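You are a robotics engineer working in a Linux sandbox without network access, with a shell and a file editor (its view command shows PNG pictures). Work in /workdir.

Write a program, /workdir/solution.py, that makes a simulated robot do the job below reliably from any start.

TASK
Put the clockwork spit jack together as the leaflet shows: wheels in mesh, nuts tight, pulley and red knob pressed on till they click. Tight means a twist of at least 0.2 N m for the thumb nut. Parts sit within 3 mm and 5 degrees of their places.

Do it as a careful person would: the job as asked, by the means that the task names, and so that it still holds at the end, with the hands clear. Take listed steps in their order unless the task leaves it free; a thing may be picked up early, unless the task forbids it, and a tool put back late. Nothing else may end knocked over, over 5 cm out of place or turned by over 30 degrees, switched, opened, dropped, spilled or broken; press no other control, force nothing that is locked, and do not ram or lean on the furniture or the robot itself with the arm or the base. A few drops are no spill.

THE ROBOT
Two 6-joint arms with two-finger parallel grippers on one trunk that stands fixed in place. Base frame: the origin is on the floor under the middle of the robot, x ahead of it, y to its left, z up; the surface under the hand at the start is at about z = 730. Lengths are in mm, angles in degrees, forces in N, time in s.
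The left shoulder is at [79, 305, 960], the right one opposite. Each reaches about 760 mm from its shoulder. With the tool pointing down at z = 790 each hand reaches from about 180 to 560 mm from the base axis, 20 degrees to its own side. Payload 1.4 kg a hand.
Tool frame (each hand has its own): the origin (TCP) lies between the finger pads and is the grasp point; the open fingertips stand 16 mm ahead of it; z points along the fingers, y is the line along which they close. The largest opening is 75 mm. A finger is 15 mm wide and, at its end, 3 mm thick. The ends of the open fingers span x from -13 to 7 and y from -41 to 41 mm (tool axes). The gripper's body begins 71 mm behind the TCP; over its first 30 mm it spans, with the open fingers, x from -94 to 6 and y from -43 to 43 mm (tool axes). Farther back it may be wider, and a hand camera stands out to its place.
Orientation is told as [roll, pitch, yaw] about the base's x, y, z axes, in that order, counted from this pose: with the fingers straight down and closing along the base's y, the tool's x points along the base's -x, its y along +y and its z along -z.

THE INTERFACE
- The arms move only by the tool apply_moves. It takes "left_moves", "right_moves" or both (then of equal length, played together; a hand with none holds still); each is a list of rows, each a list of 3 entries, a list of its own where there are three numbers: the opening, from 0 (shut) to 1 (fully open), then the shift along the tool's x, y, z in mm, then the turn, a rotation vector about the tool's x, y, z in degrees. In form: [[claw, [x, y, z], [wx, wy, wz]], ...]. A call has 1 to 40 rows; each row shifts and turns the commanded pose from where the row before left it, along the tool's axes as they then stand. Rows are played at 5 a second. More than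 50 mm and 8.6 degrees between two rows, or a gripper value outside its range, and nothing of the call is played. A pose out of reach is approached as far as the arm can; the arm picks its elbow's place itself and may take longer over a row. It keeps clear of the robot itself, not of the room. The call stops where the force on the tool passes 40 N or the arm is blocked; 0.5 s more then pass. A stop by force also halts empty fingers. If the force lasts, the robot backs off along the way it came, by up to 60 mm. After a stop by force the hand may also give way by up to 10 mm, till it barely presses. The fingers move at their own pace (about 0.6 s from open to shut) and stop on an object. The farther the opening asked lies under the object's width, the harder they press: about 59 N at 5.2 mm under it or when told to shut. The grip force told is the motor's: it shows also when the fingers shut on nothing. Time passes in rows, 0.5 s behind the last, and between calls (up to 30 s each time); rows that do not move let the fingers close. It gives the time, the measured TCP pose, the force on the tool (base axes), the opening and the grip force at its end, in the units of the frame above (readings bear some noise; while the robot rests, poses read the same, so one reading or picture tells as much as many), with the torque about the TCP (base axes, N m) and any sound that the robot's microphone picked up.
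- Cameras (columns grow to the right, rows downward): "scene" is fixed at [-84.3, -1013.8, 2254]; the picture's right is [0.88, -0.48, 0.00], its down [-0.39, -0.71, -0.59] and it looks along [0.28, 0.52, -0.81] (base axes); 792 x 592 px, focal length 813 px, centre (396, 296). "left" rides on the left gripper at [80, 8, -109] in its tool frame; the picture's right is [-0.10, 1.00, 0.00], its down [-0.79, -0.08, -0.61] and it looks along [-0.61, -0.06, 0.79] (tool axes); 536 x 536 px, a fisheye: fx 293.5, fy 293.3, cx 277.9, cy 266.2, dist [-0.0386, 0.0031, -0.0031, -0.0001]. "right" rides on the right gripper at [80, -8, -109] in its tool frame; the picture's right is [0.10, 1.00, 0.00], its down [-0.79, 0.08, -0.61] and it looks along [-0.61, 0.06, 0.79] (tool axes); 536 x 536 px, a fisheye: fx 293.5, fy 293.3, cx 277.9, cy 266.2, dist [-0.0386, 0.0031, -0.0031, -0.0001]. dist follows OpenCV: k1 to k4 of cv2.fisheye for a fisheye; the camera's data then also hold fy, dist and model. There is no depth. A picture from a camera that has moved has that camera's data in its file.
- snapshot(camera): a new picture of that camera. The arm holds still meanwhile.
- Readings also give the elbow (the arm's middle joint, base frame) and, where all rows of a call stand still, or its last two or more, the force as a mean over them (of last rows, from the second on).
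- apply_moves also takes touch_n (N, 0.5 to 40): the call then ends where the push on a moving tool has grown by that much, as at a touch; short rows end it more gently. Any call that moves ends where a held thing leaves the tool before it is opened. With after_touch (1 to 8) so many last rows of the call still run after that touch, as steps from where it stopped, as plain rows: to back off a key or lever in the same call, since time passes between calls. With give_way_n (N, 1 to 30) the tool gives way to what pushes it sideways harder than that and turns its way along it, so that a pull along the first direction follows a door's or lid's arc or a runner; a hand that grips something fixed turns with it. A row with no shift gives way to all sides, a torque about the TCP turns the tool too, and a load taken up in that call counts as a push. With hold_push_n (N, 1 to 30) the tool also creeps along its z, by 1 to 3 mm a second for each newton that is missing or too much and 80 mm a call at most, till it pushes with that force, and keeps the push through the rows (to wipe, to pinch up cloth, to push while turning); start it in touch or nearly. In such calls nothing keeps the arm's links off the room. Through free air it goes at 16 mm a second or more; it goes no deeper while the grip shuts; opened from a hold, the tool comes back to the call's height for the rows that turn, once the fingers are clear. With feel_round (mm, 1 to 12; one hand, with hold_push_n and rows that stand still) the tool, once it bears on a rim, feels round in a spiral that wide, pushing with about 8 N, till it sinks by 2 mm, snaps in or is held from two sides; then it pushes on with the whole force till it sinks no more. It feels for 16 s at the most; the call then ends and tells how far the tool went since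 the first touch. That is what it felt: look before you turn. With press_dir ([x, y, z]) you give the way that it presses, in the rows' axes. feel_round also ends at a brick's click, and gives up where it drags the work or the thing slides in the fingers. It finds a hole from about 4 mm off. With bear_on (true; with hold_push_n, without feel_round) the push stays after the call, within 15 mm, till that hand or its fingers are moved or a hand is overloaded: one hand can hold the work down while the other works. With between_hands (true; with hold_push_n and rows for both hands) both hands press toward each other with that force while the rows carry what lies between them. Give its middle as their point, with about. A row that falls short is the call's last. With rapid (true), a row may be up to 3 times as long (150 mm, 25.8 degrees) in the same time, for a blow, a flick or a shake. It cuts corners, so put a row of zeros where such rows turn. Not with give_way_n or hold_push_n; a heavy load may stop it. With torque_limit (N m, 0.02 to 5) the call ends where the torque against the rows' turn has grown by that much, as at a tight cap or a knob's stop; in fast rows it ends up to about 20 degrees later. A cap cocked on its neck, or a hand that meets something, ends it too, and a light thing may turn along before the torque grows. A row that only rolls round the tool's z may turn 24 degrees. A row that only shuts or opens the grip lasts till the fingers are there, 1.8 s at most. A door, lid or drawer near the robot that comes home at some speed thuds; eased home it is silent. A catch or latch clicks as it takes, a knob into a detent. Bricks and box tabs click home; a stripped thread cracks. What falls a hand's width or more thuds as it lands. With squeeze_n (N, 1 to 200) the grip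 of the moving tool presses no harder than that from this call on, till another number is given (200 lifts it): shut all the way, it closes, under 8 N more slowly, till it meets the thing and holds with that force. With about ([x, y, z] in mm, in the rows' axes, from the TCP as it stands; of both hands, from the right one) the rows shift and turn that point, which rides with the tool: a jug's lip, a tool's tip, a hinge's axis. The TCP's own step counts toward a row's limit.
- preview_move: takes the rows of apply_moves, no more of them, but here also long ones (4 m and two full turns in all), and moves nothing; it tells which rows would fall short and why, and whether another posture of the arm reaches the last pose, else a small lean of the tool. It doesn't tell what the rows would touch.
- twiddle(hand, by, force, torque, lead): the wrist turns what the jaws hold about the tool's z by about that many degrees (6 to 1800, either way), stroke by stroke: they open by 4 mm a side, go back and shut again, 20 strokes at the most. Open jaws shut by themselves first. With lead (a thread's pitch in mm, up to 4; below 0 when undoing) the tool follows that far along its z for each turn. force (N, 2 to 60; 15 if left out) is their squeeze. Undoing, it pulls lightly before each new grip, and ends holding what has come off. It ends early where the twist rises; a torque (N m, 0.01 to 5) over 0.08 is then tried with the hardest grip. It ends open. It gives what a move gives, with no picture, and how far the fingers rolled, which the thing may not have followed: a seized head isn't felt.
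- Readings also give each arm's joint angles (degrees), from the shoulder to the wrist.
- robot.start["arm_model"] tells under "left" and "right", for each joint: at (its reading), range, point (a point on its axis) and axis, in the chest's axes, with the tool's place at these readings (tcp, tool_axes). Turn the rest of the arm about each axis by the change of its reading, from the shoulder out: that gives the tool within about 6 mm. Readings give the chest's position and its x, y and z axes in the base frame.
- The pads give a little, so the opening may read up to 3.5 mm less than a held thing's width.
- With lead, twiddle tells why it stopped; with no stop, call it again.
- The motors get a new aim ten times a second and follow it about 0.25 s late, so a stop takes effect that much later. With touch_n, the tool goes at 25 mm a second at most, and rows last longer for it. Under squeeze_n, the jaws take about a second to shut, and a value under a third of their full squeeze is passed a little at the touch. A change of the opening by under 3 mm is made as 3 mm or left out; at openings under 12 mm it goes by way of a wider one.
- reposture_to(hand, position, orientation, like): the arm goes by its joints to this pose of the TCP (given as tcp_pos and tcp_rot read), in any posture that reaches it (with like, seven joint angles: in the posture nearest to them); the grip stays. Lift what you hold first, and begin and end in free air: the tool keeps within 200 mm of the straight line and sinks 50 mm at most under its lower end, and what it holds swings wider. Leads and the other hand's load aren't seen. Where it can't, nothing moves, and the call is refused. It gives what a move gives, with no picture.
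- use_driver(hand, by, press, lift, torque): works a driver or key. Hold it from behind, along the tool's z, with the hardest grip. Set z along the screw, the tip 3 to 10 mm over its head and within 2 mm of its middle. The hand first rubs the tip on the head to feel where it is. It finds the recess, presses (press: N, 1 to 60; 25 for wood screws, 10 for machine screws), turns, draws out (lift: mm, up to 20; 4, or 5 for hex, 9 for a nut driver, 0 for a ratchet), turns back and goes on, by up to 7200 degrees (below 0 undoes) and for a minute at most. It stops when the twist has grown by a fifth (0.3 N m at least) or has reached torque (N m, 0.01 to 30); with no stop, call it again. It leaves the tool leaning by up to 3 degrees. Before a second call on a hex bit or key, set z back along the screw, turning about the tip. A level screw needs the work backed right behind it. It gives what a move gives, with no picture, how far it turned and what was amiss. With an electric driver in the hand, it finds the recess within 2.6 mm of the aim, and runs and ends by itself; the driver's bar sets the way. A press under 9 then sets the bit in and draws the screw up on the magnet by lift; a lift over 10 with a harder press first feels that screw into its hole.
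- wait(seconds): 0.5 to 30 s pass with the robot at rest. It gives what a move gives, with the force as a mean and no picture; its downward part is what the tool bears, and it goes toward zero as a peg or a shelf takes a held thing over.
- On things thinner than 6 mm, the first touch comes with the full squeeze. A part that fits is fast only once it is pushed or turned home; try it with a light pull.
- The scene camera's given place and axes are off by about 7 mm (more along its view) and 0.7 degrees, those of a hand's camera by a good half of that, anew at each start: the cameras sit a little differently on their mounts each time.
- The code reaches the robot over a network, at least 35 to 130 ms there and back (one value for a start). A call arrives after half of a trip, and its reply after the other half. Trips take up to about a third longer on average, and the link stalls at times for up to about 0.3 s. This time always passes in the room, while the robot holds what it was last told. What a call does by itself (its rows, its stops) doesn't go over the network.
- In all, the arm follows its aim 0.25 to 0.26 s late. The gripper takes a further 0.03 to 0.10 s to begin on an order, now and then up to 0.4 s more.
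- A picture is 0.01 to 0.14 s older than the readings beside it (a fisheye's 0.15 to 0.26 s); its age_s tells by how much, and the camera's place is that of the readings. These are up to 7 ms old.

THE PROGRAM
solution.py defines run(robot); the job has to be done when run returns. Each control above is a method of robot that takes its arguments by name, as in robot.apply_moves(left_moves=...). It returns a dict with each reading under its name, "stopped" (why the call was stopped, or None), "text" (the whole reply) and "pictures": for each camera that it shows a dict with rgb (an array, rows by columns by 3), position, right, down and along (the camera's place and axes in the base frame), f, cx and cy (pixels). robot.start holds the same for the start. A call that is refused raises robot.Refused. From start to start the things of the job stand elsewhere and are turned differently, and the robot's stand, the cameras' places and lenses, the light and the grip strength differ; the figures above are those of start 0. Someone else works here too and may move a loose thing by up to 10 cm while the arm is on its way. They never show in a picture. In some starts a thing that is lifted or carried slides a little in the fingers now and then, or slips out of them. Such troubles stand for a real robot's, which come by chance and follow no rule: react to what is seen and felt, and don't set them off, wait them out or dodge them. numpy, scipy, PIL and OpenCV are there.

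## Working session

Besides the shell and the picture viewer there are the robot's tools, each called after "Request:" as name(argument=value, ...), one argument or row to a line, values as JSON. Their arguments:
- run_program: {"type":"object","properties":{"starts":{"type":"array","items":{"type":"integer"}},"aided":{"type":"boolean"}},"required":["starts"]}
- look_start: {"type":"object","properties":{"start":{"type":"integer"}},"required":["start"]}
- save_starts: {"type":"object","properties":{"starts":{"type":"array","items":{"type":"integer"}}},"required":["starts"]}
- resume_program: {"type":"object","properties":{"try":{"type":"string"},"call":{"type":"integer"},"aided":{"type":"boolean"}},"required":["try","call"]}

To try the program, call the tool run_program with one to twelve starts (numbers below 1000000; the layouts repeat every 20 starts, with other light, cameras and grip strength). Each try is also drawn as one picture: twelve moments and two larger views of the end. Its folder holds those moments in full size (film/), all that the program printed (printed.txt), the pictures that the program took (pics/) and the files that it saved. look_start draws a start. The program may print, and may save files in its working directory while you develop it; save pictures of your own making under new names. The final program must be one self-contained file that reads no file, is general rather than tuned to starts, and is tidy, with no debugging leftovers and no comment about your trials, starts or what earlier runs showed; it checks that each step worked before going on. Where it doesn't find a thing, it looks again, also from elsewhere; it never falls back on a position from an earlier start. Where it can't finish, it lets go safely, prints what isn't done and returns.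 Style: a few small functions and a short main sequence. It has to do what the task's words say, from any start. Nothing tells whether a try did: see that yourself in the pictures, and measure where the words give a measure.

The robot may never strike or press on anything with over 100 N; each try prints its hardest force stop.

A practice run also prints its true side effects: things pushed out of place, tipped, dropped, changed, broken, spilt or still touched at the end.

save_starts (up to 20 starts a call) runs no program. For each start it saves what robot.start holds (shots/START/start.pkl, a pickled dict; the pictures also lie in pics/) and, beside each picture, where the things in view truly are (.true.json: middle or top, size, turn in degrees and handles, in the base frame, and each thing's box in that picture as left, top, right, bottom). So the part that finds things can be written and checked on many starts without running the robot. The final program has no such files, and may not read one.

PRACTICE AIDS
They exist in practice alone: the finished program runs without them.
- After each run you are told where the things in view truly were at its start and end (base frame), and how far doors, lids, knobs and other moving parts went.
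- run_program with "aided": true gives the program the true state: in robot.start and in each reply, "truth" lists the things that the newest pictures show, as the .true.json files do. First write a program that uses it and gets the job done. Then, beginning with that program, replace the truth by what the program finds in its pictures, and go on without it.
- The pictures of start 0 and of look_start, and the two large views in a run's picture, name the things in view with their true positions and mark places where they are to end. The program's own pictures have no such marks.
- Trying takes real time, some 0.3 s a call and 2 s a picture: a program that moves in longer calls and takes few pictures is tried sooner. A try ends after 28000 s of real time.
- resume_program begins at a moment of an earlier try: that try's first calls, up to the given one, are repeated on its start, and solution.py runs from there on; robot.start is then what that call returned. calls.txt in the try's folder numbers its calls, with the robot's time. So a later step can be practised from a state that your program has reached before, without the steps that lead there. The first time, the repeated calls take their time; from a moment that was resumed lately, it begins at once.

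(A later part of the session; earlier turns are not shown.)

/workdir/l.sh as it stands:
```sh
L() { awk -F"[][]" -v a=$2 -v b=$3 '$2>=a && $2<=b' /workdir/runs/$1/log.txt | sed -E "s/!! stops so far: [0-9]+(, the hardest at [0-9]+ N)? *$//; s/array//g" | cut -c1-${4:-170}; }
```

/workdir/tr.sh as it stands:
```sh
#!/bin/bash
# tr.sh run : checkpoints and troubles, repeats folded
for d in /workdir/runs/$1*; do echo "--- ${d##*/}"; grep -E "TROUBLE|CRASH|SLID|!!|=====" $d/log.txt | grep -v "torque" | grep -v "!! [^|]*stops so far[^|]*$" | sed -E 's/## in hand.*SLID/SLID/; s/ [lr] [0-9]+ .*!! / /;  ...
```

Request:
run_program(
  starts=[56,55,57,60,62,63],
)

```text
start 56: the program ran to its end; ended at 3127 s after 1641 calls; force stops 0; side effects: none; picture: runs/052_start56/film.png
truly, at the start (base frame, mm): jack frame middle [554.0, -10.0, 790.0], turned 4.0 degrees; spring barrel middle [535.0, 111.0, 769.0], turned -17.0 degrees; large wheel middle [629.0, 278.0, 777.0], turned -13.0 degrees; small wheel middle [464.0, 244.0, 769.0], turned -175.0 degrees; fan fly middle [569.0, 402.0, 769.0], turned 35.0 degrees; steel pillar middle [410.0, 351.0, 758.0], turned 72.0 degrees; steel pillar middle [585.0, 338.0, 770.0], turned 123.0 degrees; steel pillar middle [603.0, 201.0, 770.0], turned -26.0 degrees; brass bridge middle [584.0, -349.0, 776.0], turned -90.0 degrees; ratchet middle [530.0, 270.0, 746.0], turned 97.0 degrees; steel pawl middle [496.0, 360.0, 746.0], turned -32.0 degrees; winding key middle [408.0, -264.0, 751.0], turned -89.0 degrees; bronze bell middle [491.0, -157.0, 757.0], turned 82.0 degrees; thumb nut middle [498.0, -289.0, 749.0], turned -111.0 degrees; thumb nut middle [489.0, -482.0, 743.0], turned -3.0 degrees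; thumb nut middle [404.0, -174.0, 743.0], turned -90.0 degrees
truly, at the end (base frame, mm): jack frame middle [416.0, 82.0, 785.0], turned -151.0 degrees; spring barrel middle [463.0, 108.0, 782.0], turned -101.0 degrees; large wheel middle [432.0, 80.0, 787.0], turned -144.0 degrees; small wheel middle [398.0, 79.0, 777.0], turned -152.0 degrees; fan fly middle [378.0, 55.0, 775.0], turned -113.0 degrees; steel pillar middle [474.0, 160.0, 786.0], turned 65.0 degrees; steel pillar middle [339.0, 39.0, 772.0], turned 12.0 degrees; steel pillar middle [513.0, 90.0, 785.0], turned -101.0 degrees; brass bridge middle [413.0, 79.0, 829.0], turned -151.0 degrees; ratchet middle [461.0, 106.0, 820.0], turned 120.0 degrees; steel pawl middle [472.0, 125.0, 822.0], turned -177.0 degrees; winding key middle [459.0, 105.0, 846.0], turned -151.0 degrees; bronze bell middle [375.0, 58.0, 827.0], turned 83.0 degrees; thumb nut middle [472.0, 158.0, 826.0], turned -174.0 degrees; thumb nut middle [336.0, 37.0, 812.0], turned 94.0 degrees; thumb nut middle [511.0, 88.0, 825.0], turned 169.0 degrees
Trying again, as the spring barrel doesn't go home.
Trying again, as the spring barrel may sit badly in the fingers.
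Trying again, as the frame isn't where it was.
Trying again, as the frame isn't where it was.
Trying again, as the bell has slipped out of the fingers.

start 55: the program ran to its end; ended at 2398 s after 1069 calls; force stops 0; side effects: none; picture: runs/052_start55/film.png
truly, at the start (base frame, mm): jack frame middle [565.0, 8.0, 790.0], turned 85.0 degrees; spring barrel middle [595.0, 195.0, 769.0], turned -5.0 degrees; large wheel middle [519.0, 297.0, 777.0], turned -90.0 degrees; small wheel middle [597.0, 472.0, 757.0], turned 24.0 degrees; fan fly middle [521.0, 229.0, 769.0], turned -141.0 degrees; steel pillar middle [603.0, 304.0, 770.0], turned -62.0 degrees; steel pillar middle [530.0, 147.0, 770.0], turned -8.0 degrees; steel pillar middle [598.0, 410.0, 770.0], turned 179.0 degrees; brass bridge middle [584.0, -299.0, 776.0], turned -90.0 degrees; ratchet middle [444.0, 64.0, 746.0], turned -165.0 degrees; steel pawl middle [436.0, 249.0, 746.0], turned 82.0 degrees; winding key middle [406.0, -249.0, 751.0], turned 7.0 degrees; bronze bell middle [516.0, -143.0, 757.0], turned -90.0 degrees; thumb nut middle [482.0, -275.0, 749.0], turned 53.0 degrees; thumb nut middle [408.0, -20.0, 740.0], turned 75.0 degrees; thumb nut middle [490.0, -381.0, 749.0], turned -147.0 degrees
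truly, at the end (base frame, mm): jack frame middle [303.0, 23.0, 778.0], turned 95.0 degrees; spring barrel middle [307.0, -30.0, 771.0], turned -54.0 degrees; large wheel middle [295.0, 9.0, 779.0], turned -157.0 degrees; small wheel middle [308.0, 41.0, 770.0], turned -80.0 degrees; fan fly middle [294.0, 69.0, 771.0], turned 118.0 degrees; steel pillar middle [350.0, -61.0, 771.0], turned -71.0 degrees; steel pillar middle [271.0, -68.0, 771.0], turned -75.0 degrees; steel pillar middle [294.0, 113.0, 771.0], turned 63.0 degrees; brass bridge middle [303.0, 24.0, 821.0], turned 96.0 degrees; ratchet middle [307.0, -30.0, 808.0], turned 94.0 degrees; steel pawl middle [321.0, -49.0, 808.0], turned 69.0 degrees; winding key middle [307.0, -30.0, 834.0], turned 96.0 degrees; bronze bell middle [298.0, 66.0, 823.0], turned -55.0 degrees; thumb nut middle [271.0, -69.0, 811.0], turned 125.0 degrees; thumb nut middle [350.0, -61.0, 811.0], turned -67.0 degrees; thumb nut middle [294.0, 112.0, 811.0], turned -110.0 degrees
Trying again, as the spring barrel has slipped out of the fingers.
Trying again, as the pillar isn't where it was.
Trying again, as the frame isn't where it was.

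start 57: the program ran to its end; ended at 2530 s after 1145 calls; force stops 0; side effects: none; picture: runs/052_start57/film.png
truly, at the start (base frame, mm): jack frame middle [556.0, 177.0, 790.0], turned -90.0 degrees; spring barrel middle [588.0, 355.0, 769.0], turned 13.0 degrees; large wheel middle [431.0, 624.0, 766.0], turned 70.0 degrees; small wheel middle [576.0, 563.0, 769.0], turned 13.0 degrees; fan fly middle [434.0, 268.0, 769.0], turned -5.0 degrees; steel pillar middle [631.0, 466.0, 770.0], turned -162.0 degrees; steel pillar middle [424.0, 550.0, 770.0], turned 151.0 degrees; steel pillar middle [492.0, 584.0, 770.0], turned 161.0 degrees; brass bridge middle [584.0, -149.0, 776.0], turned -90.0 degrees; ratchet middle [441.0, 421.0, 746.0], turned 156.0 degrees; steel pawl middle [504.0, 328.0, 746.0], turned -142.0 degrees; winding key middle [499.0, -49.0, 763.0], turned -132.0 degrees; bronze bell middle [433.0, 174.0, 757.0], turned -123.0 degrees; thumb nut middle [409.0, -25.0, 742.0], turned 16.0 degrees; thumb nut middle [404.0, -100.0, 737.0], turned -71.0 degrees; thumb nut middle [454.0, -218.0, 749.0], turned 12.0 degrees
truly, at the end (base frame, mm): jack frame middle [286.0, 1.0, 778.0], turned -90.0 degrees; spring barrel middle [286.0, 53.0, 771.0], turned -79.0 degrees; large wheel middle [295.0, 14.0, 779.0], turned -67.0 degrees; small wheel middle [279.0, -17.0, 770.0], turned -139.0 degrees; steel pillar middle [326.0, 89.0, 771.0], turned 112.0 degrees; steel pillar middle [286.0, -89.0, 771.0], turned 49.0 degrees; brass bridge middle [287.0, -1.0, 821.0], turned -90.0 degrees; ratchet middle [287.0, 54.0, 808.0], turned 91.0 degrees; steel pawl middle [275.0, 73.0, 808.0], turned -115.0 degrees; winding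 key middle [286.0, 54.0, 834.0], turned -91.0 degrees; bronze bell middle [287.0, -44.0, 823.0], turned -163.0 degrees; thumb nut middle [246.0, 89.0, 811.0], turned 132.0 degrees; thumb nut middle [326.0, 89.0, 811.0], turned -116.0 degrees; thumb nut middle [286.0, -89.0, 811.0], turned 47.0 degrees; boxwood pulley middle [295.0, 14.0, 812.0], turned -159.0 degrees; bell knob middle [287.0, -44.0, 846.0], turned 0.0 degrees
Trying again, as the bridge has slipped out of the fingers.
Trying again, as the pawl isn't where it was.
Trying again, as the pawl isn't where it was.

start 60: the program ran to its end; ended at 836 s after 314 calls; force stops 0; side effects: none; picture: runs/052_start60/film.png
truly, at the start (base frame, mm): jack frame middle [506.0, -123.0, 790.0], turned -90.0 degrees; spring barrel middle [534.0, 59.0, 769.0], turned 95.0 degrees; large wheel middle [504.0, 150.0, 777.0], turned 170.0 degrees; small wheel middle [356.0, 267.0, 757.0], turned 138.0 degrees; fan fly middle [454.0, 313.0, 769.0], turned -59.0 degrees; steel pillar middle [509.0, 269.0, 770.0], turned 65.0 degrees; steel pillar middle [563.0, 271.0, 770.0], turned -155.0 degrees; steel pillar middle [336.0, 195.0, 737.0], turned -91.0 degrees; brass bridge middle [534.0, -449.0, 776.0], turned -90.0 degrees; ratchet middle [365.0, 27.0, 745.0], turned -48.0 degrees; steel pawl middle [442.0, 158.0, 746.0], turned -13.0 degrees; winding key middle [413.0, -364.0, 763.0], turned -173.0 degrees; bronze bell middle [466.0, -293.0, 757.0], turned -90.0 degrees; thumb nut middle [378.0, -236.0, 749.0], turned -47.0 degrees; thumb nut middle [384.0, -552.0, 749.0], turned -147.0 degrees; thumb nut middle [394.0, -105.0, 749.0], turned 161.0 degrees
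truly, at the end (base frame, mm): jack frame middle [289.0, 29.0, 778.0], turned -89.0 degrees; spring barrel middle [361.0, 41.0, 757.0], turned 135.0 degrees; large wheel middle [504.0, 150.0, 777.0], turned 170.0 degrees; small wheel middle [356.0, 267.0, 757.0], turned 138.0 degrees; fan fly middle [454.0, 313.0, 769.0], turned -59.0 degrees; steel pillar middle [509.0, 269.0, 770.0], turned 65.0 degrees; steel pillar middle [563.0, 271.0, 770.0], turned -155.0 degrees; steel pillar middle [336.0, 195.0, 737.0], turned -91.0 degrees; brass bridge middle [534.0, -449.0, 776.0], turned -90.0 degrees; ratchet middle [429.0, -493.0, 746.0], turned 30.0 degrees; steel pawl middle [442.0, 158.0, 746.0], turned -13.0 degrees; winding key middle [413.0, -364.0, 763.0], turned -173.0 degrees; bronze bell middle [466.0, -293.0, 757.0], turned -90.0 degrees; thumb nut middle [378.0, -236.0, 749.0], turned -47.0 degrees; thumb nut middle [384.0, -552.0, 749.0], turned -147.0 degrees; thumb nut middle [394.0, -105.0, 749.0], turned 161.0 degrees
Trying again, as the spring barrel has slipped out of the fingers.
Trying again, as no grasp brings the spring barrel to its place.
Trying again, as no grasp brings the spring barrel to its place.
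Trying again, as no grasp brings the spring barrel to its place.
Trying again, as no grasp brings the spring barrel to its place.
Trying again, as no grasp brings the spring barrel to its place.
Trying again, as no grasp brings the spring barrel to its place.
Not done, as no grasp brings the spring barrel to its place: spring barrel, large wheel, small wheel, fly, pillar, pillar, pillar, bridge, thumb nut, thumb nut, thumb nut, ratchet, pawl, key, pulley, bell, red knob

start 62: the program ran to its end; ended at 2406 s after 1111 calls; force stops 0; side effects: none; picture: runs/052_start62/film.png
truly, at the start (base frame, mm): jack frame middle [556.0, 27.0, 790.0], turned -90.0 degrees; spring barrel middle [616.0, 216.0, 769.0], turned -46.0 degrees; large wheel middle [519.0, 297.0, 777.0], turned -90.0 degrees; small wheel middle [420.0, 345.0, 769.0], turned -72.0 degrees; fan fly middle [461.0, 243.0, 769.0], turned -71.0 degrees; steel pillar middle [456.0, 93.0, 770.0], turned -90.0 degrees; steel pillar middle [609.0, 309.0, 770.0], turned -137.0 degrees; steel pillar middle [385.0, 248.0, 737.0], turned 93.0 degrees; brass bridge middle [584.0, -299.0, 776.0], turned -90.0 degrees; ratchet middle [422.0, 462.0, 746.0], turned 139.0 degrees; steel pawl middle [426.0, 61.0, 746.0], turned 9.0 degrees; winding key middle [467.0, -297.0, 763.0], turned -143.0 degrees; bronze bell middle [516.0, -143.0, 757.0], turned -90.0 degrees; thumb nut middle [407.0, 1.0, 740.0], turned 162.0 degrees; thumb nut middle [411.0, -421.0, 740.0], turned 48.0 degrees; thumb nut middle [444.0, -196.0, 751.0], turned 160.0 degrees
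truly, at the end (base frame, mm): jack frame middle [295.0, 0.0, 778.0], turned -88.0 degrees; spring barrel middle [293.0, 53.0, 771.0], turned -110.0 degrees; large wheel middle [303.0, 13.0, 779.0], turned -157.0 degrees; small wheel middle [288.0, -18.0, 770.0], turned 163.0 degrees; steel pillar middle [331.0, 90.0, 771.0], turned -103.0 degrees; steel pillar middle [298.0, -90.0, 771.0], turned 75.0 degrees; steel pillar middle [251.0, 87.0, 771.0], turned 91.0 degrees; brass bridge middle [295.0, -2.0, 821.0], turned -88.0 degrees; ratchet middle [293.0, 53.0, 808.0], turned 92.0 degrees; steel pawl middle [281.0, 72.0, 808.0], turned -113.0 degrees; winding key middle [293.0, 53.0, 834.0], turned -88.0 degrees; bronze bell middle [297.0, -45.0, 823.0], turned -54.0 degrees; thumb nut middle [331.0, 89.0, 811.0], turned 13.0 degrees; thumb nut middle [298.0, -90.0, 811.0], turned 37.0 degrees; thumb nut middle [251.0, 86.0, 811.0], turned 151.0 degrees; boxwood pulley middle [303.0, 13.0, 812.0], turned -142.0 degrees
Trying again, as the pillar isn't where it was.
Trying again, as the thumb nut has slipped out of the fingers.
Trying again, as the pulley isn't where it was.

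start 63: the program ran to its end; ended at 2570 s after 1218 calls; force stops 0; side effects: none; picture: runs/052_start63/film.png
truly, at the start (base frame, mm): jack frame middle [506.0, -23.0, 790.0], turned -90.0 degrees; spring barrel middle [519.0, 151.0, 769.0], turned 139.0 degrees; large wheel middle [443.0, 257.0, 777.0], turned -45.0 degrees; small wheel middle [444.0, 337.0, 769.0], turned -180.0 degrees; fan fly middle [542.0, 409.0, 769.0], turned -144.0 degrees; steel pillar middle [519.0, 352.0, 770.0], turned -171.0 degrees; steel pillar middle [563.0, 225.0, 770.0], turned 158.0 degrees; steel pillar middle [326.0, 278.0, 737.0], turned -88.0 degrees; brass bridge middle [534.0, -349.0, 776.0], turned -90.0 degrees; ratchet middle [356.0, 337.0, 741.0], turned -74.0 degrees; steel pawl middle [385.0, 407.0, 746.0], turned -30.0 degrees; winding key middle [379.0, -233.0, 763.0], turned -82.0 degrees; bronze bell middle [389.0, -47.0, 757.0], turned 131.0 degrees; thumb nut middle [455.0, -371.0, 749.0], turned -10.0 degrees; thumb nut middle [380.0, 52.0, 749.0], turned 75.0 degrees; thumb nut middle [453.0, -499.0, 737.0], turned -103.0 degrees
truly, at the end (base frame, mm): jack frame middle [289.0, -8.0, 778.0], turned -90.0 degrees; spring barrel middle [289.0, 45.0, 771.0], turned 110.0 degrees; large wheel middle [298.0, 5.0, 779.0], turned -105.0 degrees; small wheel middle [282.0, -26.0, 770.0], turned 83.0 degrees; steel pillar middle [289.0, -98.0, 771.0], turned 91.0 degrees; steel pillar middle [328.0, 80.0, 771.0], turned 150.0 degrees; steel pillar middle [248.0, 80.0, 771.0], turned 17.0 degrees; brass bridge middle [289.0, -9.0, 821.0], turned -90.0 degrees; ratchet middle [289.0, 45.0, 808.0], turned 174.0 degrees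; steel pawl middle [278.0, 65.0, 808.0], turned -113.0 degrees; winding key middle [289.0, 45.0, 834.0], turned -89.0 degrees; bronze bell middle [290.0, -52.0, 823.0], turned 143.0 degrees; thumb nut middle [248.0, 80.0, 811.0], turned 21.0 degrees; thumb nut middle [328.0, 80.0, 811.0], turned 71.0 degrees; thumb nut middle [289.0, -98.0, 811.0], turned -55.0 degrees; boxwood pulley middle [298.0, 5.0, 812.0], turned -5.0 degrees
Trying again, as the pillar has slipped out of the fingers.
```

```bash
cd /workdir; ./tr.sh 052 | fold -w 250; . ./l.sh; L 052_start60 160 225 170 | grep "##\|!!"
```

```text
--- 052_start55
bring_frame[136] s0[153] <[171] stopped in row 8 (left hand): the held thing left the tool; the> <[172] the spring barrel has slipped out of the fingers> s1[214] s2[238] s3[265] s4[304] s5[332] <[335] the pillar isn't where it was> s6[382] s7[410] s8
[457] s9[604] s10[710] s11[844] s12[887] s13[910] <[926] the frame isn't where it was> s14[986] <[1008] snap> s15[1012] s16[1036] <[1063] snap> finished[1069] 
--- 052_start56
bring_frame[135] <[146] left hand out of reach, approached as far as the arm can: row 23> <[147] travel [12.4 -5.8 56.4 0.1 -1.4 8.3]> s0[158] <[191] the spring barrel doesn't go home> <[194] stopped in row 33 (left hand): the held thing left the too
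l; the> <[234] the spring barrel may sit badly in the fingers> <[237] travel [-28.5 6.4 4.1 2.7 6. -0. ]> <[240] travel [-28.9 6.3 10.8 2.3 5.8 -0.4]> <[244] stopped in row 1 (left hand): the force on the tool changed by a> <[287] the frame isn't whe
re it was> <[291] travel [-5.1 -6.2 51.1 -2. -0.2 -0.4]> <[294] travel [-1.1 -4.8 50.4 -2.4 -1. -0.1]> <[298] SLID> s1[370] s2[406] s3[430] s4[457] s5[495] s6[522] s7[552] s8[582] s9[1028] <[1150] the frame isn't where it was> s10[1207] s11[1402] s12
[1451] s13[1506] s14[1533] <[1558] snap> s15[1562] <[1572] thud | stopped in row 15 (right hand): the held thing left the> <[1573] the bell has slipped out of the fingers> s16[1609] <[1634] snap> finished[1641] 
--- 052_start57
bring_frame[133] s0[153] s1[182] s2[210] s3[251] s4[291] s5[332] s6[366] s7[393] <[429] stopped in row 17 (right hand): the held thing left the tool; th> <[430] the bridge has slipped out of the fingers> s8[474] s9[616] s10[769] s11[916] s12[954] <[9
57] the pawl isn't where it was> +s13[1013] s14[1045] <[1085] snap> s15[1089] s16[1111] <[1139] snap> finished[1145] 
--- 052_start60
bring_frame[133] s0[189] <[205] stopped in row 10 (left hand): the held thing left the tool; the> <[206] the spring barrel has slipped out of the fingers> <[233] no grasp brings the spring barrel to its place> ++++++<[311] ## CRASH Traceback (most re
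cent call last):> finished[314] 
--- 052_start62
bring_frame[135] s0[159] s1[193] s2[217] s3[241] s4[266] s5[292] <[309] the pillar isn't where it was> s6[371] s7[399] s8[445] s9[575] <[588] stopped in row 4 (right hand): the held thing left the tool; the> <[589] the thumb nut has slipped out of th
e fingers> s10[745] s11[928] s12[955] s13[977] s14[1001] <[1014] the pulley isn't where it was> <[1051] snap> s15[1055] s16[1076] <[1105] snap> finished[1111] 
--- 052_start63
bring_frame[134] s0[156] s1[180] s2[205] s3[231] s4[258] s5[344] <[356] stopped in row 5 (left hand): the held thing left the tool; the> <[357] the pillar has slipped out of the fingers> s6[402] s7[427] s8[477] s9[609] s10[774] s11[1019] s12[1076] s1
3[1102] s14[1124] <[1164] snap> s15[1168] s16[1187] <[1212] snap> finished[1218] 
[162] ## in hand (0.36, 127, ([ 0.5,  0.7, -0.9, -0.1,  0.2, -0.7])) (0.35, 113, ([ 0.6,  0.5, -1.7, -0.3, -5.6, -0.4])) 
[162] ## next False 0.7 0
[162] ## next False 0.7 0
[166] ## in hand (0.39, 135, ([ 0.6,  0.1, -0.8,  0.1,  0.6, -0.3])) (0.42, 139, ([ 2.6, -0.2, -3.3,  0.2,  4.4, -0.3])) 
[168] ## down [-1.6  0.1 -1.5  0.2  0.3  0. ] [-0.9  1.2  1.2]
[171] ## plan frame 0 cost 1.4 0.3 1
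[174] ## approach frame right 712 [-0.2  1.2 -0.4 -0.3  0.1 -0.2] 6 [-9.5  7.8 49.1] [-0.5  0.2 -0.9]
[174] ## way in [0. 0. 0.]
[178] ## at [-1.  -0.  -0.4] [-0.  -0.2  0.  -0.1 -0.  -0.1]
[179] ## next False 0.3 0
[179] ## next False 0.3 0
[182] ## in hand (0.68, 688, ([-0.1,  0.4, -1.4, -0.1, -0.7, -0.1])) (0.69, 655, ([ 0.1,  0.3, -1.6, -0.1, -0.8, -0.1])) 
[185] ## down [ 1.2  2.3  5.7  0.4  0.1 -0.1] [ -1.7  -1.9 -10.2]
[189] ## jack 0.67 [-1.4 -1.1  4.1  0.6  0.2  0.5]
[189] ## ===== s0 clock 482.9 cpu 101 MB 406 10:43
[189] ## plan spring barrel 0 cost 1.2 1.3 1
[195] ## approach spring barrel left 265 [-1.1  0.4 -0.1 -0.   0.   0. ] 16 [-2.4  0.  51.1] [ 0.3  0.  -0.9]
[195] ## way in [0. 0. 0.]
[199] ## at [-0.7  1.2 -0.9] [-0.  -0.1 -0.2 -0.  -0.1  0. ]
[202] ## in hand (0.52, 274, ([-1.2,  0.1,  0. , -0.1,  0.1,  0.1])) (0.26, 249, ([-3.7,  0.3, -0. , -0.4, -4. ,  0.4])) 
[202] ## next True 1.3 0
[202] ## next True 1.3 0
[205] l 12  [288.6, 71.3, 902.4] F [2.6, -1.8, 0.9] M [0.05, 0.01, 0.05] w 0.0 42.2 !! stopped in row 10 (left hand): the held thing left the tool; the commanded pose is 
[206] ## TROUBLE the spring barrel has slipped out of the fingers
[221] ## review small wheel 57
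[221] ## review pawl 77
[221] ## review pillar 76
[221] ## found spring barrel 40 [351.   41.7 757.5] 147
```

View /workdir/runs/052_start60/film.png

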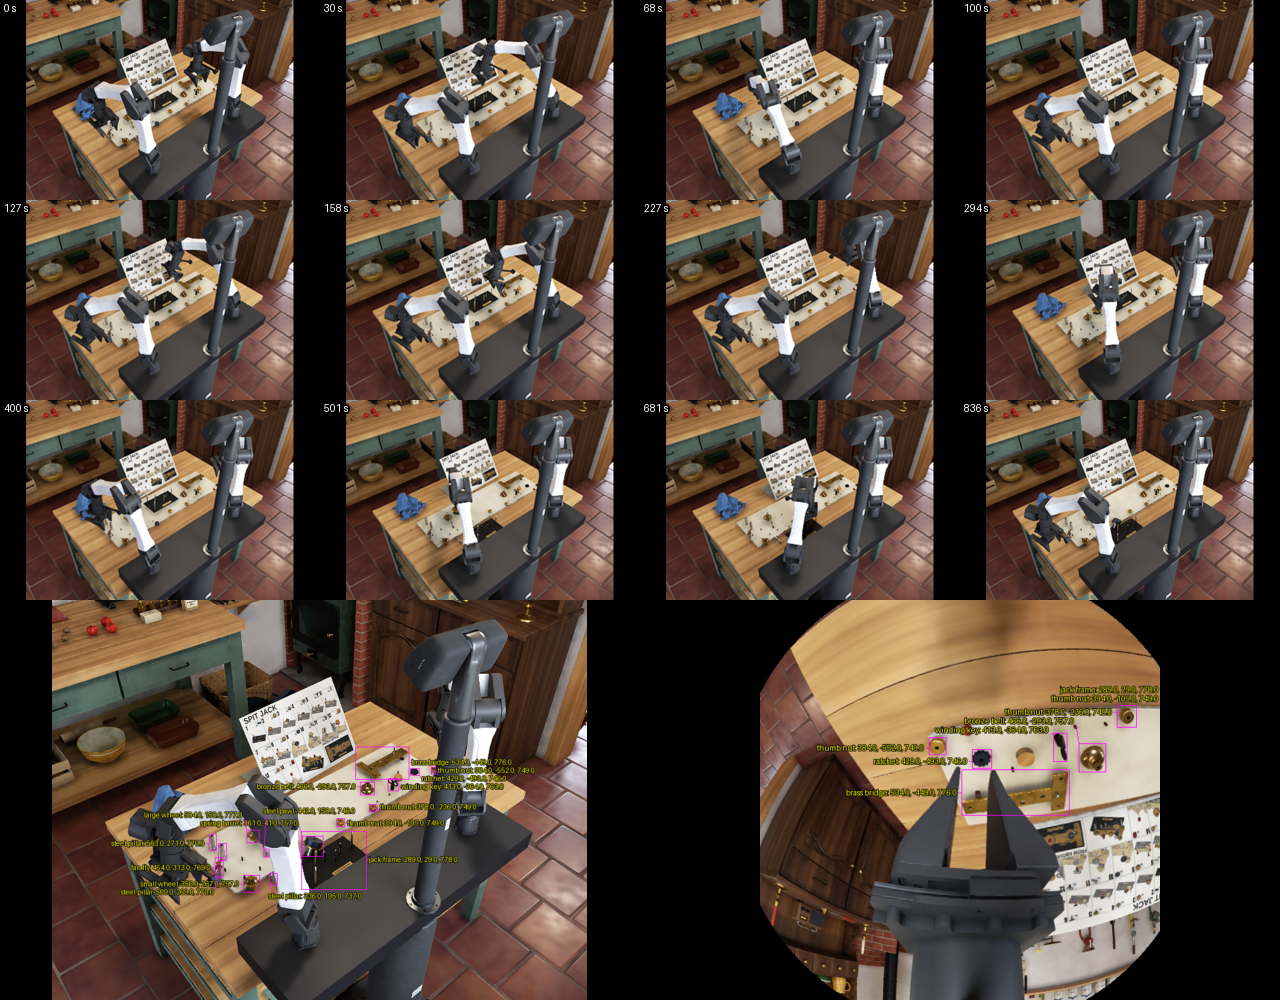

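```bash
cd /workdir && cat src/25_models.py; . ./l.sh; L 052_start60 221 312 170 | grep "##" | head -30; ls runs/052_start60/x02[23]*; python3 mont.py 052_start60 0202 0233 0246 0259
```

```text
# ---------------------------------------------------------------- the jack, the mat and the hand

BRASS, STEEL, BLACK, BLUE, COPPER, BRONZE, BEECH, RED, MAT, WOOD, FINGER, PEG = range(12)    # stuffs
TABLE_TOP, MAT_TOP = 730.0, 742.0
TABLE_HALF = np.array([355, 590])    # how far the table goes from the mat's middle
PLATE = 13.0    # height of the frame's plate top over its feet
STUDS = [(-88.0, 40.0), (-88.0, -40.0), (90.0, 0.0)]
ARBOR, PINS = (-52.9, 0.0), [(-12.8, 9.0), (18.3, -6.9), (46.9, 5.0)]

FRAME = Shape(rounded(block(-107.1, 107.3, -57.4, 57.2, 7.6, 12.4, BLACK)), block(-25.3, 49.6, -51.8, -38.3, 12.4, 12.7, BRASS),
              *[lathe([2.7, 12.4, 2.7, 84.5, 1.3, 86.2], STEEL, at, sides=12) for at in STUDS],
              *[lathe([3, 12.4, 3, 57.7, 1.6, 60.1], STEEL, at, sides=12) for at in PINS],
              lathe([4, 12.4, 4, 74.5], STEEL, ARBOR, sides=12), block(ARBOR[0] - 3, ARBOR[0] + 3, -3, 3, 74.5, 94.4, STEEL))
PEGS = [(-97.7, -267.1, 6), (-97.7, -208.5, 6), (-97.7, -151, 6), (-29.4, -321.6, 9.5), (-96.7, 159.7, 7), (-96.7, 217.7, 7),
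        (-96.7, 279.9, 13), (-96.7, 335.4, 13), (-96.7, 390.5, 13), (-34.5, 418.6, 13), (-29.4, 354.7, 13), (-24.4, 272.2, 13),
        (-4.4, 180, 13)]
BLOCKS = (40.6, -324.3, 12)    # where the bridge lies on its two blocks
MAT_SHAPE = Shape(rounded(block(-124.2, 124.2, -440, 440, -10, -0.2, MAT)),
                  *[unseen(block(12, 70, y - 6, y + 6, 0, 12, PEG)) for y in (-393, -236)],
                  *[rounded(lathe([2.5, 0, 2.5, height - 1, 1.5, height], PEG, (x, y), sides=8)) for x, y, height in PEGS])
LEAFLET = Shape(stack([[[x, y, z] for x, y in [(front, -500), (300, -500), (300, 500), (front, 500)]]
                       for front, z in ((160, 0), (250, 300))], MAT))
UNSEEN = Shape(block(250, 700, -700, 700, TABLE_TOP, 840, MAT))    # the room that things may take before they are found
PLATFORM = Shape(block(140, 164, -440, 440, 800, 895, BLACK))    # the front of the robot's own
DECK = PLATE + 56 + 4.9    # height of the bridge's top
PAWL_PIN, BELL_POST = (-80.1, -8.1), (44.5, 0.0)
ON_EDGE = turn([1, 0, 0], 90)


def wheel(inner, root, tip, low, high):
    return [lathe([root, low, root, high], BRASS, sides=28), hole(inner, high),
            unseen(lathe([tip, low + 1, tip, high - 1], BRASS, solid=False))]


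def saw(tip, root, height):
    outline = [radius * turn(UP, 30 * k + lead)[:, 0] for k in range(12) for radius, lead in ((root, -1), (tip, 0))]
    return stack([np.add(outline, z * UP) for z in (0, height)], BLUE, solid=False)


BARREL = Shape(lathe([26.3, 0, 26.3, 18], BLACK, sides=28), lathe([29.4, 18, 29.4, 23.5], BRASS, sides=28), lathe([8, 23.5, 8, 55], STEEL),
               hole(4, 55), unseen(lathe([34, 19, 34, 23], BRASS, solid=False)))
LARGE_WHEEL = Shape(lathe([6.3, 0, 6.3, 27], STEEL), unseen(lathe([10.5, 18, 10.5, 24], STEEL)), *wheel(19, 23.3, 28, 27, 31),
                    lathe([7.8, 31, 7.8, 55], BRASS), lathe([4.9, 55, 4.9, 69, 3.6, 71], STEEL))
SMALL_WHEEL = Shape(lathe([6.3, 0, 6.3, 34], STEEL), unseen(lathe([10.5, 26, 10.5, 32], STEEL)), *wheel(15, 19.3, 24, 34, 38),
                    lathe([7.8, 38, 7.8, 55], BRASS))
FLY = Shape(lathe([6.2, 0, 6.2, 43], STEEL), unseen(lathe([10.5, 33, 10.5, 40], STEEL)), lathe([6.2, 43, 6.2, 55], BRASS),
            block(6.2, 21.2, -0.9, 0.9, 43, 55, COPPER), block(-21.2, -6.2, -0.9, 0.9, 43, 55, COPPER))
PILLAR = Shape(lathe([7.9, 0, 7.9, 5, 6.3, 7, 6.3, 14, 7.6, 28, 6.3, 42, 6.3, 49, 7.9, 51, 7.9, 56], STEEL),
               hole(3.3, 56), hole(3.3, 0, facing=-1))
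BRIDGE = Shape(block(-102, -72.1, -51.8, 51.8, 0, 4.9, BRASS), block(-72.1, 104.3, -18.4, 18.9, 0, 4.9, BRASS),
               *[hole(3.5, 4.9, at) for at in STUDS], hole(4.5, 4.9, ARBOR), hole(5.9, 4.9, PINS[0]),
               lathe([2.5, 4.9, 2.5, 16.5, 1.3, 18], STEEL, PAWL_PIN, sides=12), lathe([4.8, 4.9, 4.8, 26.2], STEEL, BELL_POST, sides=12),
               lathe([2.9, 26.2, 2.9, 43.5, 1.5, 45.2], STEEL, BELL_POST, sides=12))
NUT = Shape(lathe([7.4, 0, 7.4, 4], BRASS), lathe([12.6, 4, 12.6, 15], BRASS), hole(3, 15), hole(3.8, 0, facing=-1))
RATCHET = Shape(saw(15.8, 13.2, 9), unseen(lathe([13, 0, 13, 9], BLUE)), hole(3.7, 9, sides=4), hole(3.7, 0, facing=-1, sides=4))
PAWL = Shape(lathe([6, 0, 6, 9], STEEL), slab([(4, -4), (22.3, -1.5), (22.3, 1.5), (4, 4)], 0, 9, STEEL),
             hole(2.9, 9), hole(2.9, 0, facing=-1))
KEY = Shape(lathe([6.2, 0, 6.2, 20, 4, 24], BLACK), *[ring(9, 2.3, pose([x, 0, 31.2], ON_EDGE), BLACK) for x in (-11.1, 11.1)])
PULLEY = Shape(lathe([15.1, 0, 15.1, 1.2, 10.5, 6.5, 15.1, 11.8, 15.1, 13], BEECH, sides=24), hole(5, 0, facing=-1))
BELL = Shape(lathe([24.7, 0, 24.2, 5, 22.7, 10, 19, 15, 12.5, 18.5, 7.9, 19.6], BRONZE, sides=28),
             lathe([7.9, 19.6, 7.9, 30.4], BRONZE), hole(3.1, 30.4))
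KNOB = Shape(lathe([6.6, 0, 6.6, 12, 4.4, 14.8, 1.8, 15.7], RED), hole(3, 0, facing=-1))

# A finger from root to tip: height along the tool's z, far and near side (x), inner and outer face (y).
FINGER_RINGS = [(-63.7, -75, 8.5, 5.0, 23.6), (-51.2, -54.5, 9.2, 1.8, 21.7), (-12.6, -26, 8.0, 0.4, 6.7), (9, -8, 7.5, 0, 3.3),
                (16, -2.8, 6.8, 0, 2.5)]
PALM = Shape(block(-100, 12, -66, 66, -130, -61, FINGER))
WRIST = Shape(block(-96, 9, -62, 62, -105, -61, FINGER), lathe([45, -260, 45, -105], FINGER, (-44, 0), sides=8),
              block(0, 70, -20, 20, -150, -115, FINGER), block(62, 106, -28, 28, -140, -95, FINGER))


@cache
def fingers(opening, margin=0.0):
    """Both fingers in the tool's axes, thicker by a margin on all sides."""
    return Shape(*[stack([[[x, side * (opening / 2 + y), z + margin * (z > 0)]
                           for x, y in [(far - margin, inner - margin), (near + margin, inner - margin),
                                        (near + margin, outer + margin), (far - margin, outer + margin)][::side]]
                          for z, far, near, inner, outer in FINGER_RINGS], FINGER) for side in (1, -1)])
[221] ## review small wheel 57
[221] ## review pawl 77
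[221] ## review pillar 76
[221] ## found spring barrel 40 [351.   41.7 757.5] 147
[233] ## inspect spring barrel 29 ((0.19488129985639047, 0.5956154270480146), 148)
[233] ## plan spring barrel 148 cost inf 8.9 101
[233] ## TROUBLE no grasp brings the spring barrel to its place
[246] ## inspect spring barrel 24 ((0.11445669071649339, 0.41866627841251847), 148)
[246] ## plan spring barrel 148 cost inf 8.9 101
[246] ## TROUBLE no grasp brings the spring barrel to its place
[259] ## inspect spring barrel 23 ((0.05221236569967109, 0.2260968387108984), 148)
[259] ## plan spring barrel 148 cost inf 8.9 101
[259] ## TROUBLE no grasp brings the spring barrel to its place
[272] ## inspect spring barrel 32 ((0.0897881025293844, 0.16236937612190938), 148)
[272] ## plan spring barrel 148 cost inf 8.9 101
[272] ## TROUBLE no grasp brings the spring barrel to its place
[285] ## inspect spring barrel 29 ((0.040923220136208784, 0.10515738568555404), 148)
[285] ## plan spring barrel 148 cost inf 8.9 101
[285] ## TROUBLE no grasp brings the spring barrel to its place
[298] ## inspect spring barrel 37 ((0.08195127898416749, 0.13904796237253358), 148)
[298] ## plan spring barrel 148 cost inf 8.9 101
[298] ## TROUBLE no grasp brings the spring barrel to its place
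[311] ## inspect spring barrel 39 ((0.18963177542398119, 0.08064996560034716), 148)
[311] ## plan spring barrel 148 cost inf 8.9 101
[311] ## TROUBLE no grasp brings the spring barrel to its place
[311] ## CRASH Traceback (most recent call last):
runs/052_start60/x0233_inspect.jpg
```

View /workdir/v/m.png

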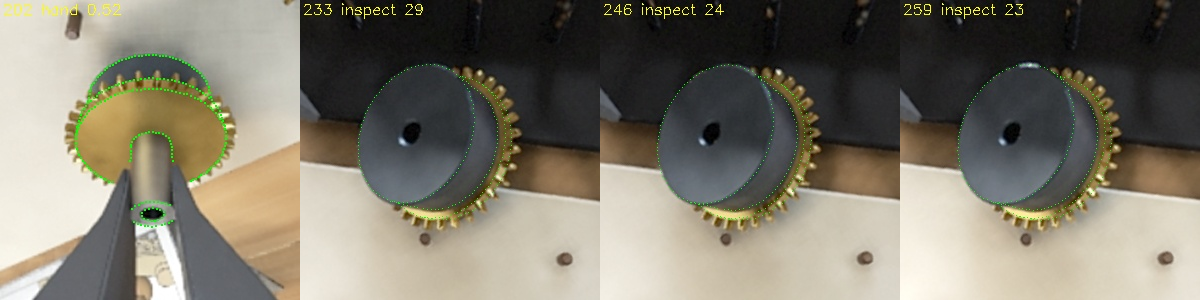

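```bash
cd /workdir && cat flips.py; . ./l.sh; L 052_start56 156 200 190
```

```text
from ck import *
def load():
    out=[]
    for run,n,name,T,raw in pickle.load(open('v/flips.pk','rb')):
        vs=[]
        for rgb,Tv,f,c,dist,white,width,mount in raw:
            v=View.__new__(View); v.rgb,v.T,v.focal,v.centre,v.dist=rgb,Tv,f,c,dist; v.arm=types.SimpleNamespace(white=white)
            v.masks=[(s,inverse(mount)) for s in (PALM,fingers(round(width),.7))]; vs.append(v)
        out.append((run,n,[k for k in (nut,pulley,ratchet,knob) if k.name==name][0],T,vs))
    return out
[156] l 1  [323.0, -2.2, 784.6] F [-0.1, 0.2, 0.0] M [0.03, -0.02, 0.0] w 21.8 0.1 
[157] l 10  [321.1, 3.9, 842.5] F [-1.0, -0.5, -1.5] M [0.01, -0.06, 0.01] w 21.8 0.0 
[158] ## jack 0.77 [ 1.   0.7  3.  -0.1  0.2 -0. ]
[158] ## ===== s0 clock 384.5 cpu 100 MB 372 10:42
[158] ## plan spring barrel 0 cost 1.1 0.8 1
[159] l 0 anchor [321.1, 4.0, 842.8] F [-0.2, 0.4, -1.3] M [0.01, -0.03, 0.0] w 21.8 0.0 
[160] l 32  [534.1, 107.6, 822.2] F [-0.6, 0.2, 0.2] M [-0.02, 0.02, 0.0] w 29.6 0.1 
[161] ## approach spring barrel left 245 [-1.3 -1.5 -0.3  0.1  0.1 -0. ] 16 [-1.3  0.  46.3] [ 0.2  0.  -1. ]
[161] ## way in [0. 0. 0.]
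[162] l 3  [532.4, 100.7, 803.8] F [3.5, -0.8, 0.2] M [0.06, 0.04, 0.0] w 29.6 0.0 
[163] l 4  [533.5, 105.6, 789.6] F [-2.6, 1.8, 1.1] M [0.02, 0.02, -0.02] w 29.6 0.1 
[163] ## at [ 1.  -0.5  1.5] [-0.  -0.  -0.2  0.2 -0.  -0. ]
[164] l 1 {'squeeze_n': 60} [534.8, 105.7, 788.6] F [2.4, -0.9, 2.8] M [0.02, 0.0, 0.04] w 14.4 55.0 
[165] l 4  [536.2, 103.2, 815.6] F [3.7, -1.3, -3.1] M [-0.01, 0.02, 0.06] w 14.4 54.8 
[166] ## in hand (0.55, 266, ([ 0.5, -0.2,  0.2, -0. ,  0.6,  0.1])) (0.53, 267, ([ 0.5, -0.2,  0.4, -0. ,  0.7,  0.2])) 
[166] ## next True 0.8 0
[166] ## next True 0.8 0
[167] l 0 anchor [535.8, 103.7, 815.5] F [3.2, -1.4, -2.7] M [0.07, -0.03, 0.01] w 14.4 55.0 
[168] l 40  [350.6, 31.6, 890.7] F [2.1, -1.3, -1.7] M [0.03, 0.01, 0.01] w 14.4 55.3 
[169] l 9  [312.2, 37.2, 887.4] F [0.6, -1.7, -2.0] M [0.01, -0.02, -0.03] w 14.4 55.4 
[170] ## in hand (0.42, 268, ([-0.1,  0.1,  0.2, -0.1,  0.1,  0. ])) (0.43, 267, ([-0.3,  0.1,  0.6, -0.2,  0.1,  0. ])) 
[170] ## jack 0.76 [ 2.2 -0.3  0.4  0.   0.   0.3]
[171] l 4  [315.2, 39.7, 877.6] F [-0.1, -1.5, -2.0] M [0.03, 0.0, 0.0] w 14.4 55.2 
[172] l 2  [314.2, 38.4, 876.2] F [1.4, -1.6, -1.7] M [0.0, -0.01, 0.02] w 14.4 55.7 
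[173] l 4  [313.3, 37.8, 869.1] F [0.1, -0.4, -0.9] M [0.03, 0.01, 0.0] w 14.4 55.1 
[174] l 3  [313.0, 37.5, 864.3] F [0.7, 1.3, -0.9] M [0.01, 0.01, 0.01] w 14.4 55.1 
[174] ## tap [0. 0.] 0.0 [-0.1 -0.  -9.1] [ 0.7  1.3 -0.9] 1385.71
[175] l 5  [313.1, 37.1, 852.6] F [1.3, -0.5, -0.7] M [0.02, 0.01, -0.01] w 14.4 54.9 
[175] ## slide 0 [0. 0.] 60 [ 0.1 -0.3 60.7] [-0.   0.1 -0. ] [ 1.3 -0.5 -0.7]
[176] l 5  [313.4, 36.7, 840.4] F [-0.2, 0.9, -0.6] M [-0.02, -0.01, -0.01] w 14.4 54.8 
[176] ## slide 0 [0. 0.] 48 [ 0.5 -0.6 48.5] [ 0.   0.1 -0. ] [-0.2  0.9 -0.6]
[177] l 5  [313.1, 36.9, 828.2] F [-0.5, 0.6, -1.6] M [0.04, 0.03, 0.02] w 14.4 55.0 
[177] ## slide 0 [0. 0.] 36 [ 0.2 -0.2 36.3] [0.1 0.2 0. ] [-0.5  0.6 -1.6]
[178] l 4  [313.0, 36.0, 817.3] F [0.0, 1.0, 1.1] M [-0.01, 0.02, 0.02] w 14.8 0.1 
[178] ## slide 0 [0. 0.] 24 [ 0.4 -1.1 25.4] [-0.1 -0.1  0. ] [0.  1.  1.1]
[179] l 5  [313.0, 36.1, 816.7] F [-0.9, 1.4, 9.4] M [0.02, 0.01, 0.02] w 14.0 55.0 
[179] ## slide 0 [0. 0.] 12 [ 0.3 -1.1 24.8] [-0.1 -0.1 -0. ] [-0.9  1.4  9.4]
[180] l 2  [313.2, 36.9, 817.4] F [1.2, -0.5, 5.6] M [0.0, 0.04, 0.07] w 14.0 55.1 
[180] ## slide 0 [-1.4  1.4] 20 [-0.2 -0.5 24.9] [ 0. -0. -0.] [ 1.2 -0.5  5.6]
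[181] l 3  [315.4, 32.4, 818.4] F [-1.0, 2.5, 2.5] M [0.02, 0.04, -0.07] w 14.0 55.2 
[181] ## slide 0 [-0. -4.] 20 [ 3.3 -4.6 26.3] [-0.1 -0.6 -0.1] [-1.   2.5  2.5]
[182] l 3  [317.9, 35.9, 818.2] F [-1.0, -1.0, 2.1] M [0.02, 0.01, 0.01] w 14.0 54.6 
[182] ## slide 0 [2.8 2.8] 21 [ 3.4 -3.1 26. ] [-0.7  0.2 -0.1] [-1.  -1.   2.1]
[183] l 3  [314.7, 33.7, 818.1] F [1.6, -0.8, 5.8] M [0.01, 0.06, -0.02] w 14.0 54.9 
[183] ## slide 0 [-4.  0.] 21 [ 2.3 -3.1 25.5] [ 0.  -0.5 -0.1] [ 1.6 -0.8  5.8]
[184] l 2  [318.5, 32.7, 819.3] F [-3.6, 3.4, 1.0] M [-0.19, -0.06, -0.03] w 7.4 55.0 
[184] ## slide 0 [ 2.8 -2.8] 20 [ 4.7 -5.7 27.2] [-0.  -0.3 -0.1] [-3.6  3.4  1. ]
[185] l 3  [319.3, 33.2, 820.0] F [1.1, -2.8, 0.6] M [0.22, -0.02, 0.0] w 7.8 55.1 
[185] ## slide 0 [0. 4.] 22 [ 5.2 -5.5 27.4] [-0.5 -0.3 -0. ] [ 1.1 -2.8  0.6]
[186] l 3  [317.2, 30.9, 819.5] F [2.1, 1.9, 4.4] M [-0.17, 0.19, -0.03] w 7.8 55.3 
[186] ## slide 0 [-2.8 -2.8] 22 [ 5.1 -6.2 27.4] [-0.5 -0.5  0.1] [2.1 1.9 4.4]
[187] l 2  [319.4, 33.4, 819.1] F [-4.5, 2.9, 0.2] M [-0.08, -0.27, 0.06] w 7.8 54.5 
[187] ## slide 0 [ 4. -0.] 22 [ 5.2 -5.2 27.1] [-0.3  0.1 -0.3] [-4.5  2.9  0.2]
[188] l 3  [317.6, 31.8, 820.1] F [1.6, -1.9, -1.3] M [-0.01, 0.06, -0.03] w 7.8 55.3 
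[188] ## slide 0 [-2.8  2.8] 22 [ 5.4 -5.7 27.4] [-1.1 -0.7 -0.1] [ 1.6 -1.9 -1.3]
[189] l 3  [317.3, 31.1, 819.6] F [-0.2, 3.0, 1.0] M [-0.2, 0.12, -0.01] w 7.8 55.0 
[189] ## slide 0 [ 0. -4.] 22 [ 4.9 -5.8 27.5] [-0.1 -0.1 -0. ] [-0.2  3.   1. ]
[190] l 3  [319.1, 33.0, 819.4] F [-1.5, -2.4, 5.6] M [0.21, -0.06, 0.03] w 7.4 54.5 
[190] ## slide 0 [2.8 2.8] 23 [ 4.8 -5.5 27. ] [-0.3  0.1 -0.3] [-1.5 -2.4  5.6]
[191] l 3  [317.5, 31.2, 820.5] F [2.8, -1.0, 0.4] M [-0.11, 0.16, -0.03] w 7.8 55.3 
[191] ## slide 0 [-4.  0.] 22 [ 5.6 -6.2 27.8] [-1.  -1.  -0.2] [ 2.8 -1.   0.4]
[191] ## TROUBLE the spring barrel doesn't go home
[192] l 11  [313.1, 41.6, 855.3] F [0.2, -1.6, -14.5] M [0.1, -0.22, -0.06] w 7.4 55.1 
[192] ## next False 0.2 0
[193] l 0 anchor [313.1, 41.5, 855.3] F [-0.6, -1.1, -15.3] M [0.08, -0.21, -0.04] w 7.4 54.8 
[194] l 38  [503.9, 106.6, 825.4] F [0.1, 0.4, 0.4] M [0.04, 0.0, -0.01] w 0.0 42.8 !! stopped in row 33 (left hand): the held thing left the tool; the commanded pose is now the measured one
[195] l 0 anchor [503.8, 106.4, 825.4] F [0.5, -1.0, 0.1] M [0.0, 0.02, -0.02] w 0.0 42.8 
[196] l 1  [503.5, 105.6, 825.7] F [-0.3, -0.5, -0.6] M [-0.01, -0.01, 0.0] w 0.0 41.6 
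[197] l 1  [501.7, 101.4, 825.6] F [0.4, -0.2, 1.4] M [-0.06, 0.03, 0.0] w 16.0 0.0 
[198] l 7  [499.9, 103.0, 863.7] F [-1.1, 0.5, -1.2] M [0.02, -0.04, -0.02] w 16.0 0.0 
[199] l 0 anchor [500.7, 102.7, 865.7] F [-2.2, 0.1, -0.7] M [-0.02, -0.02, 0.01] w 16.0 0.0 
[200] l 31  [518.2, 176.4, 820.4] F [0.0, -0.2, 0.4] M [0.06, 0.0, -0.04] w 74.9 0.1 
```

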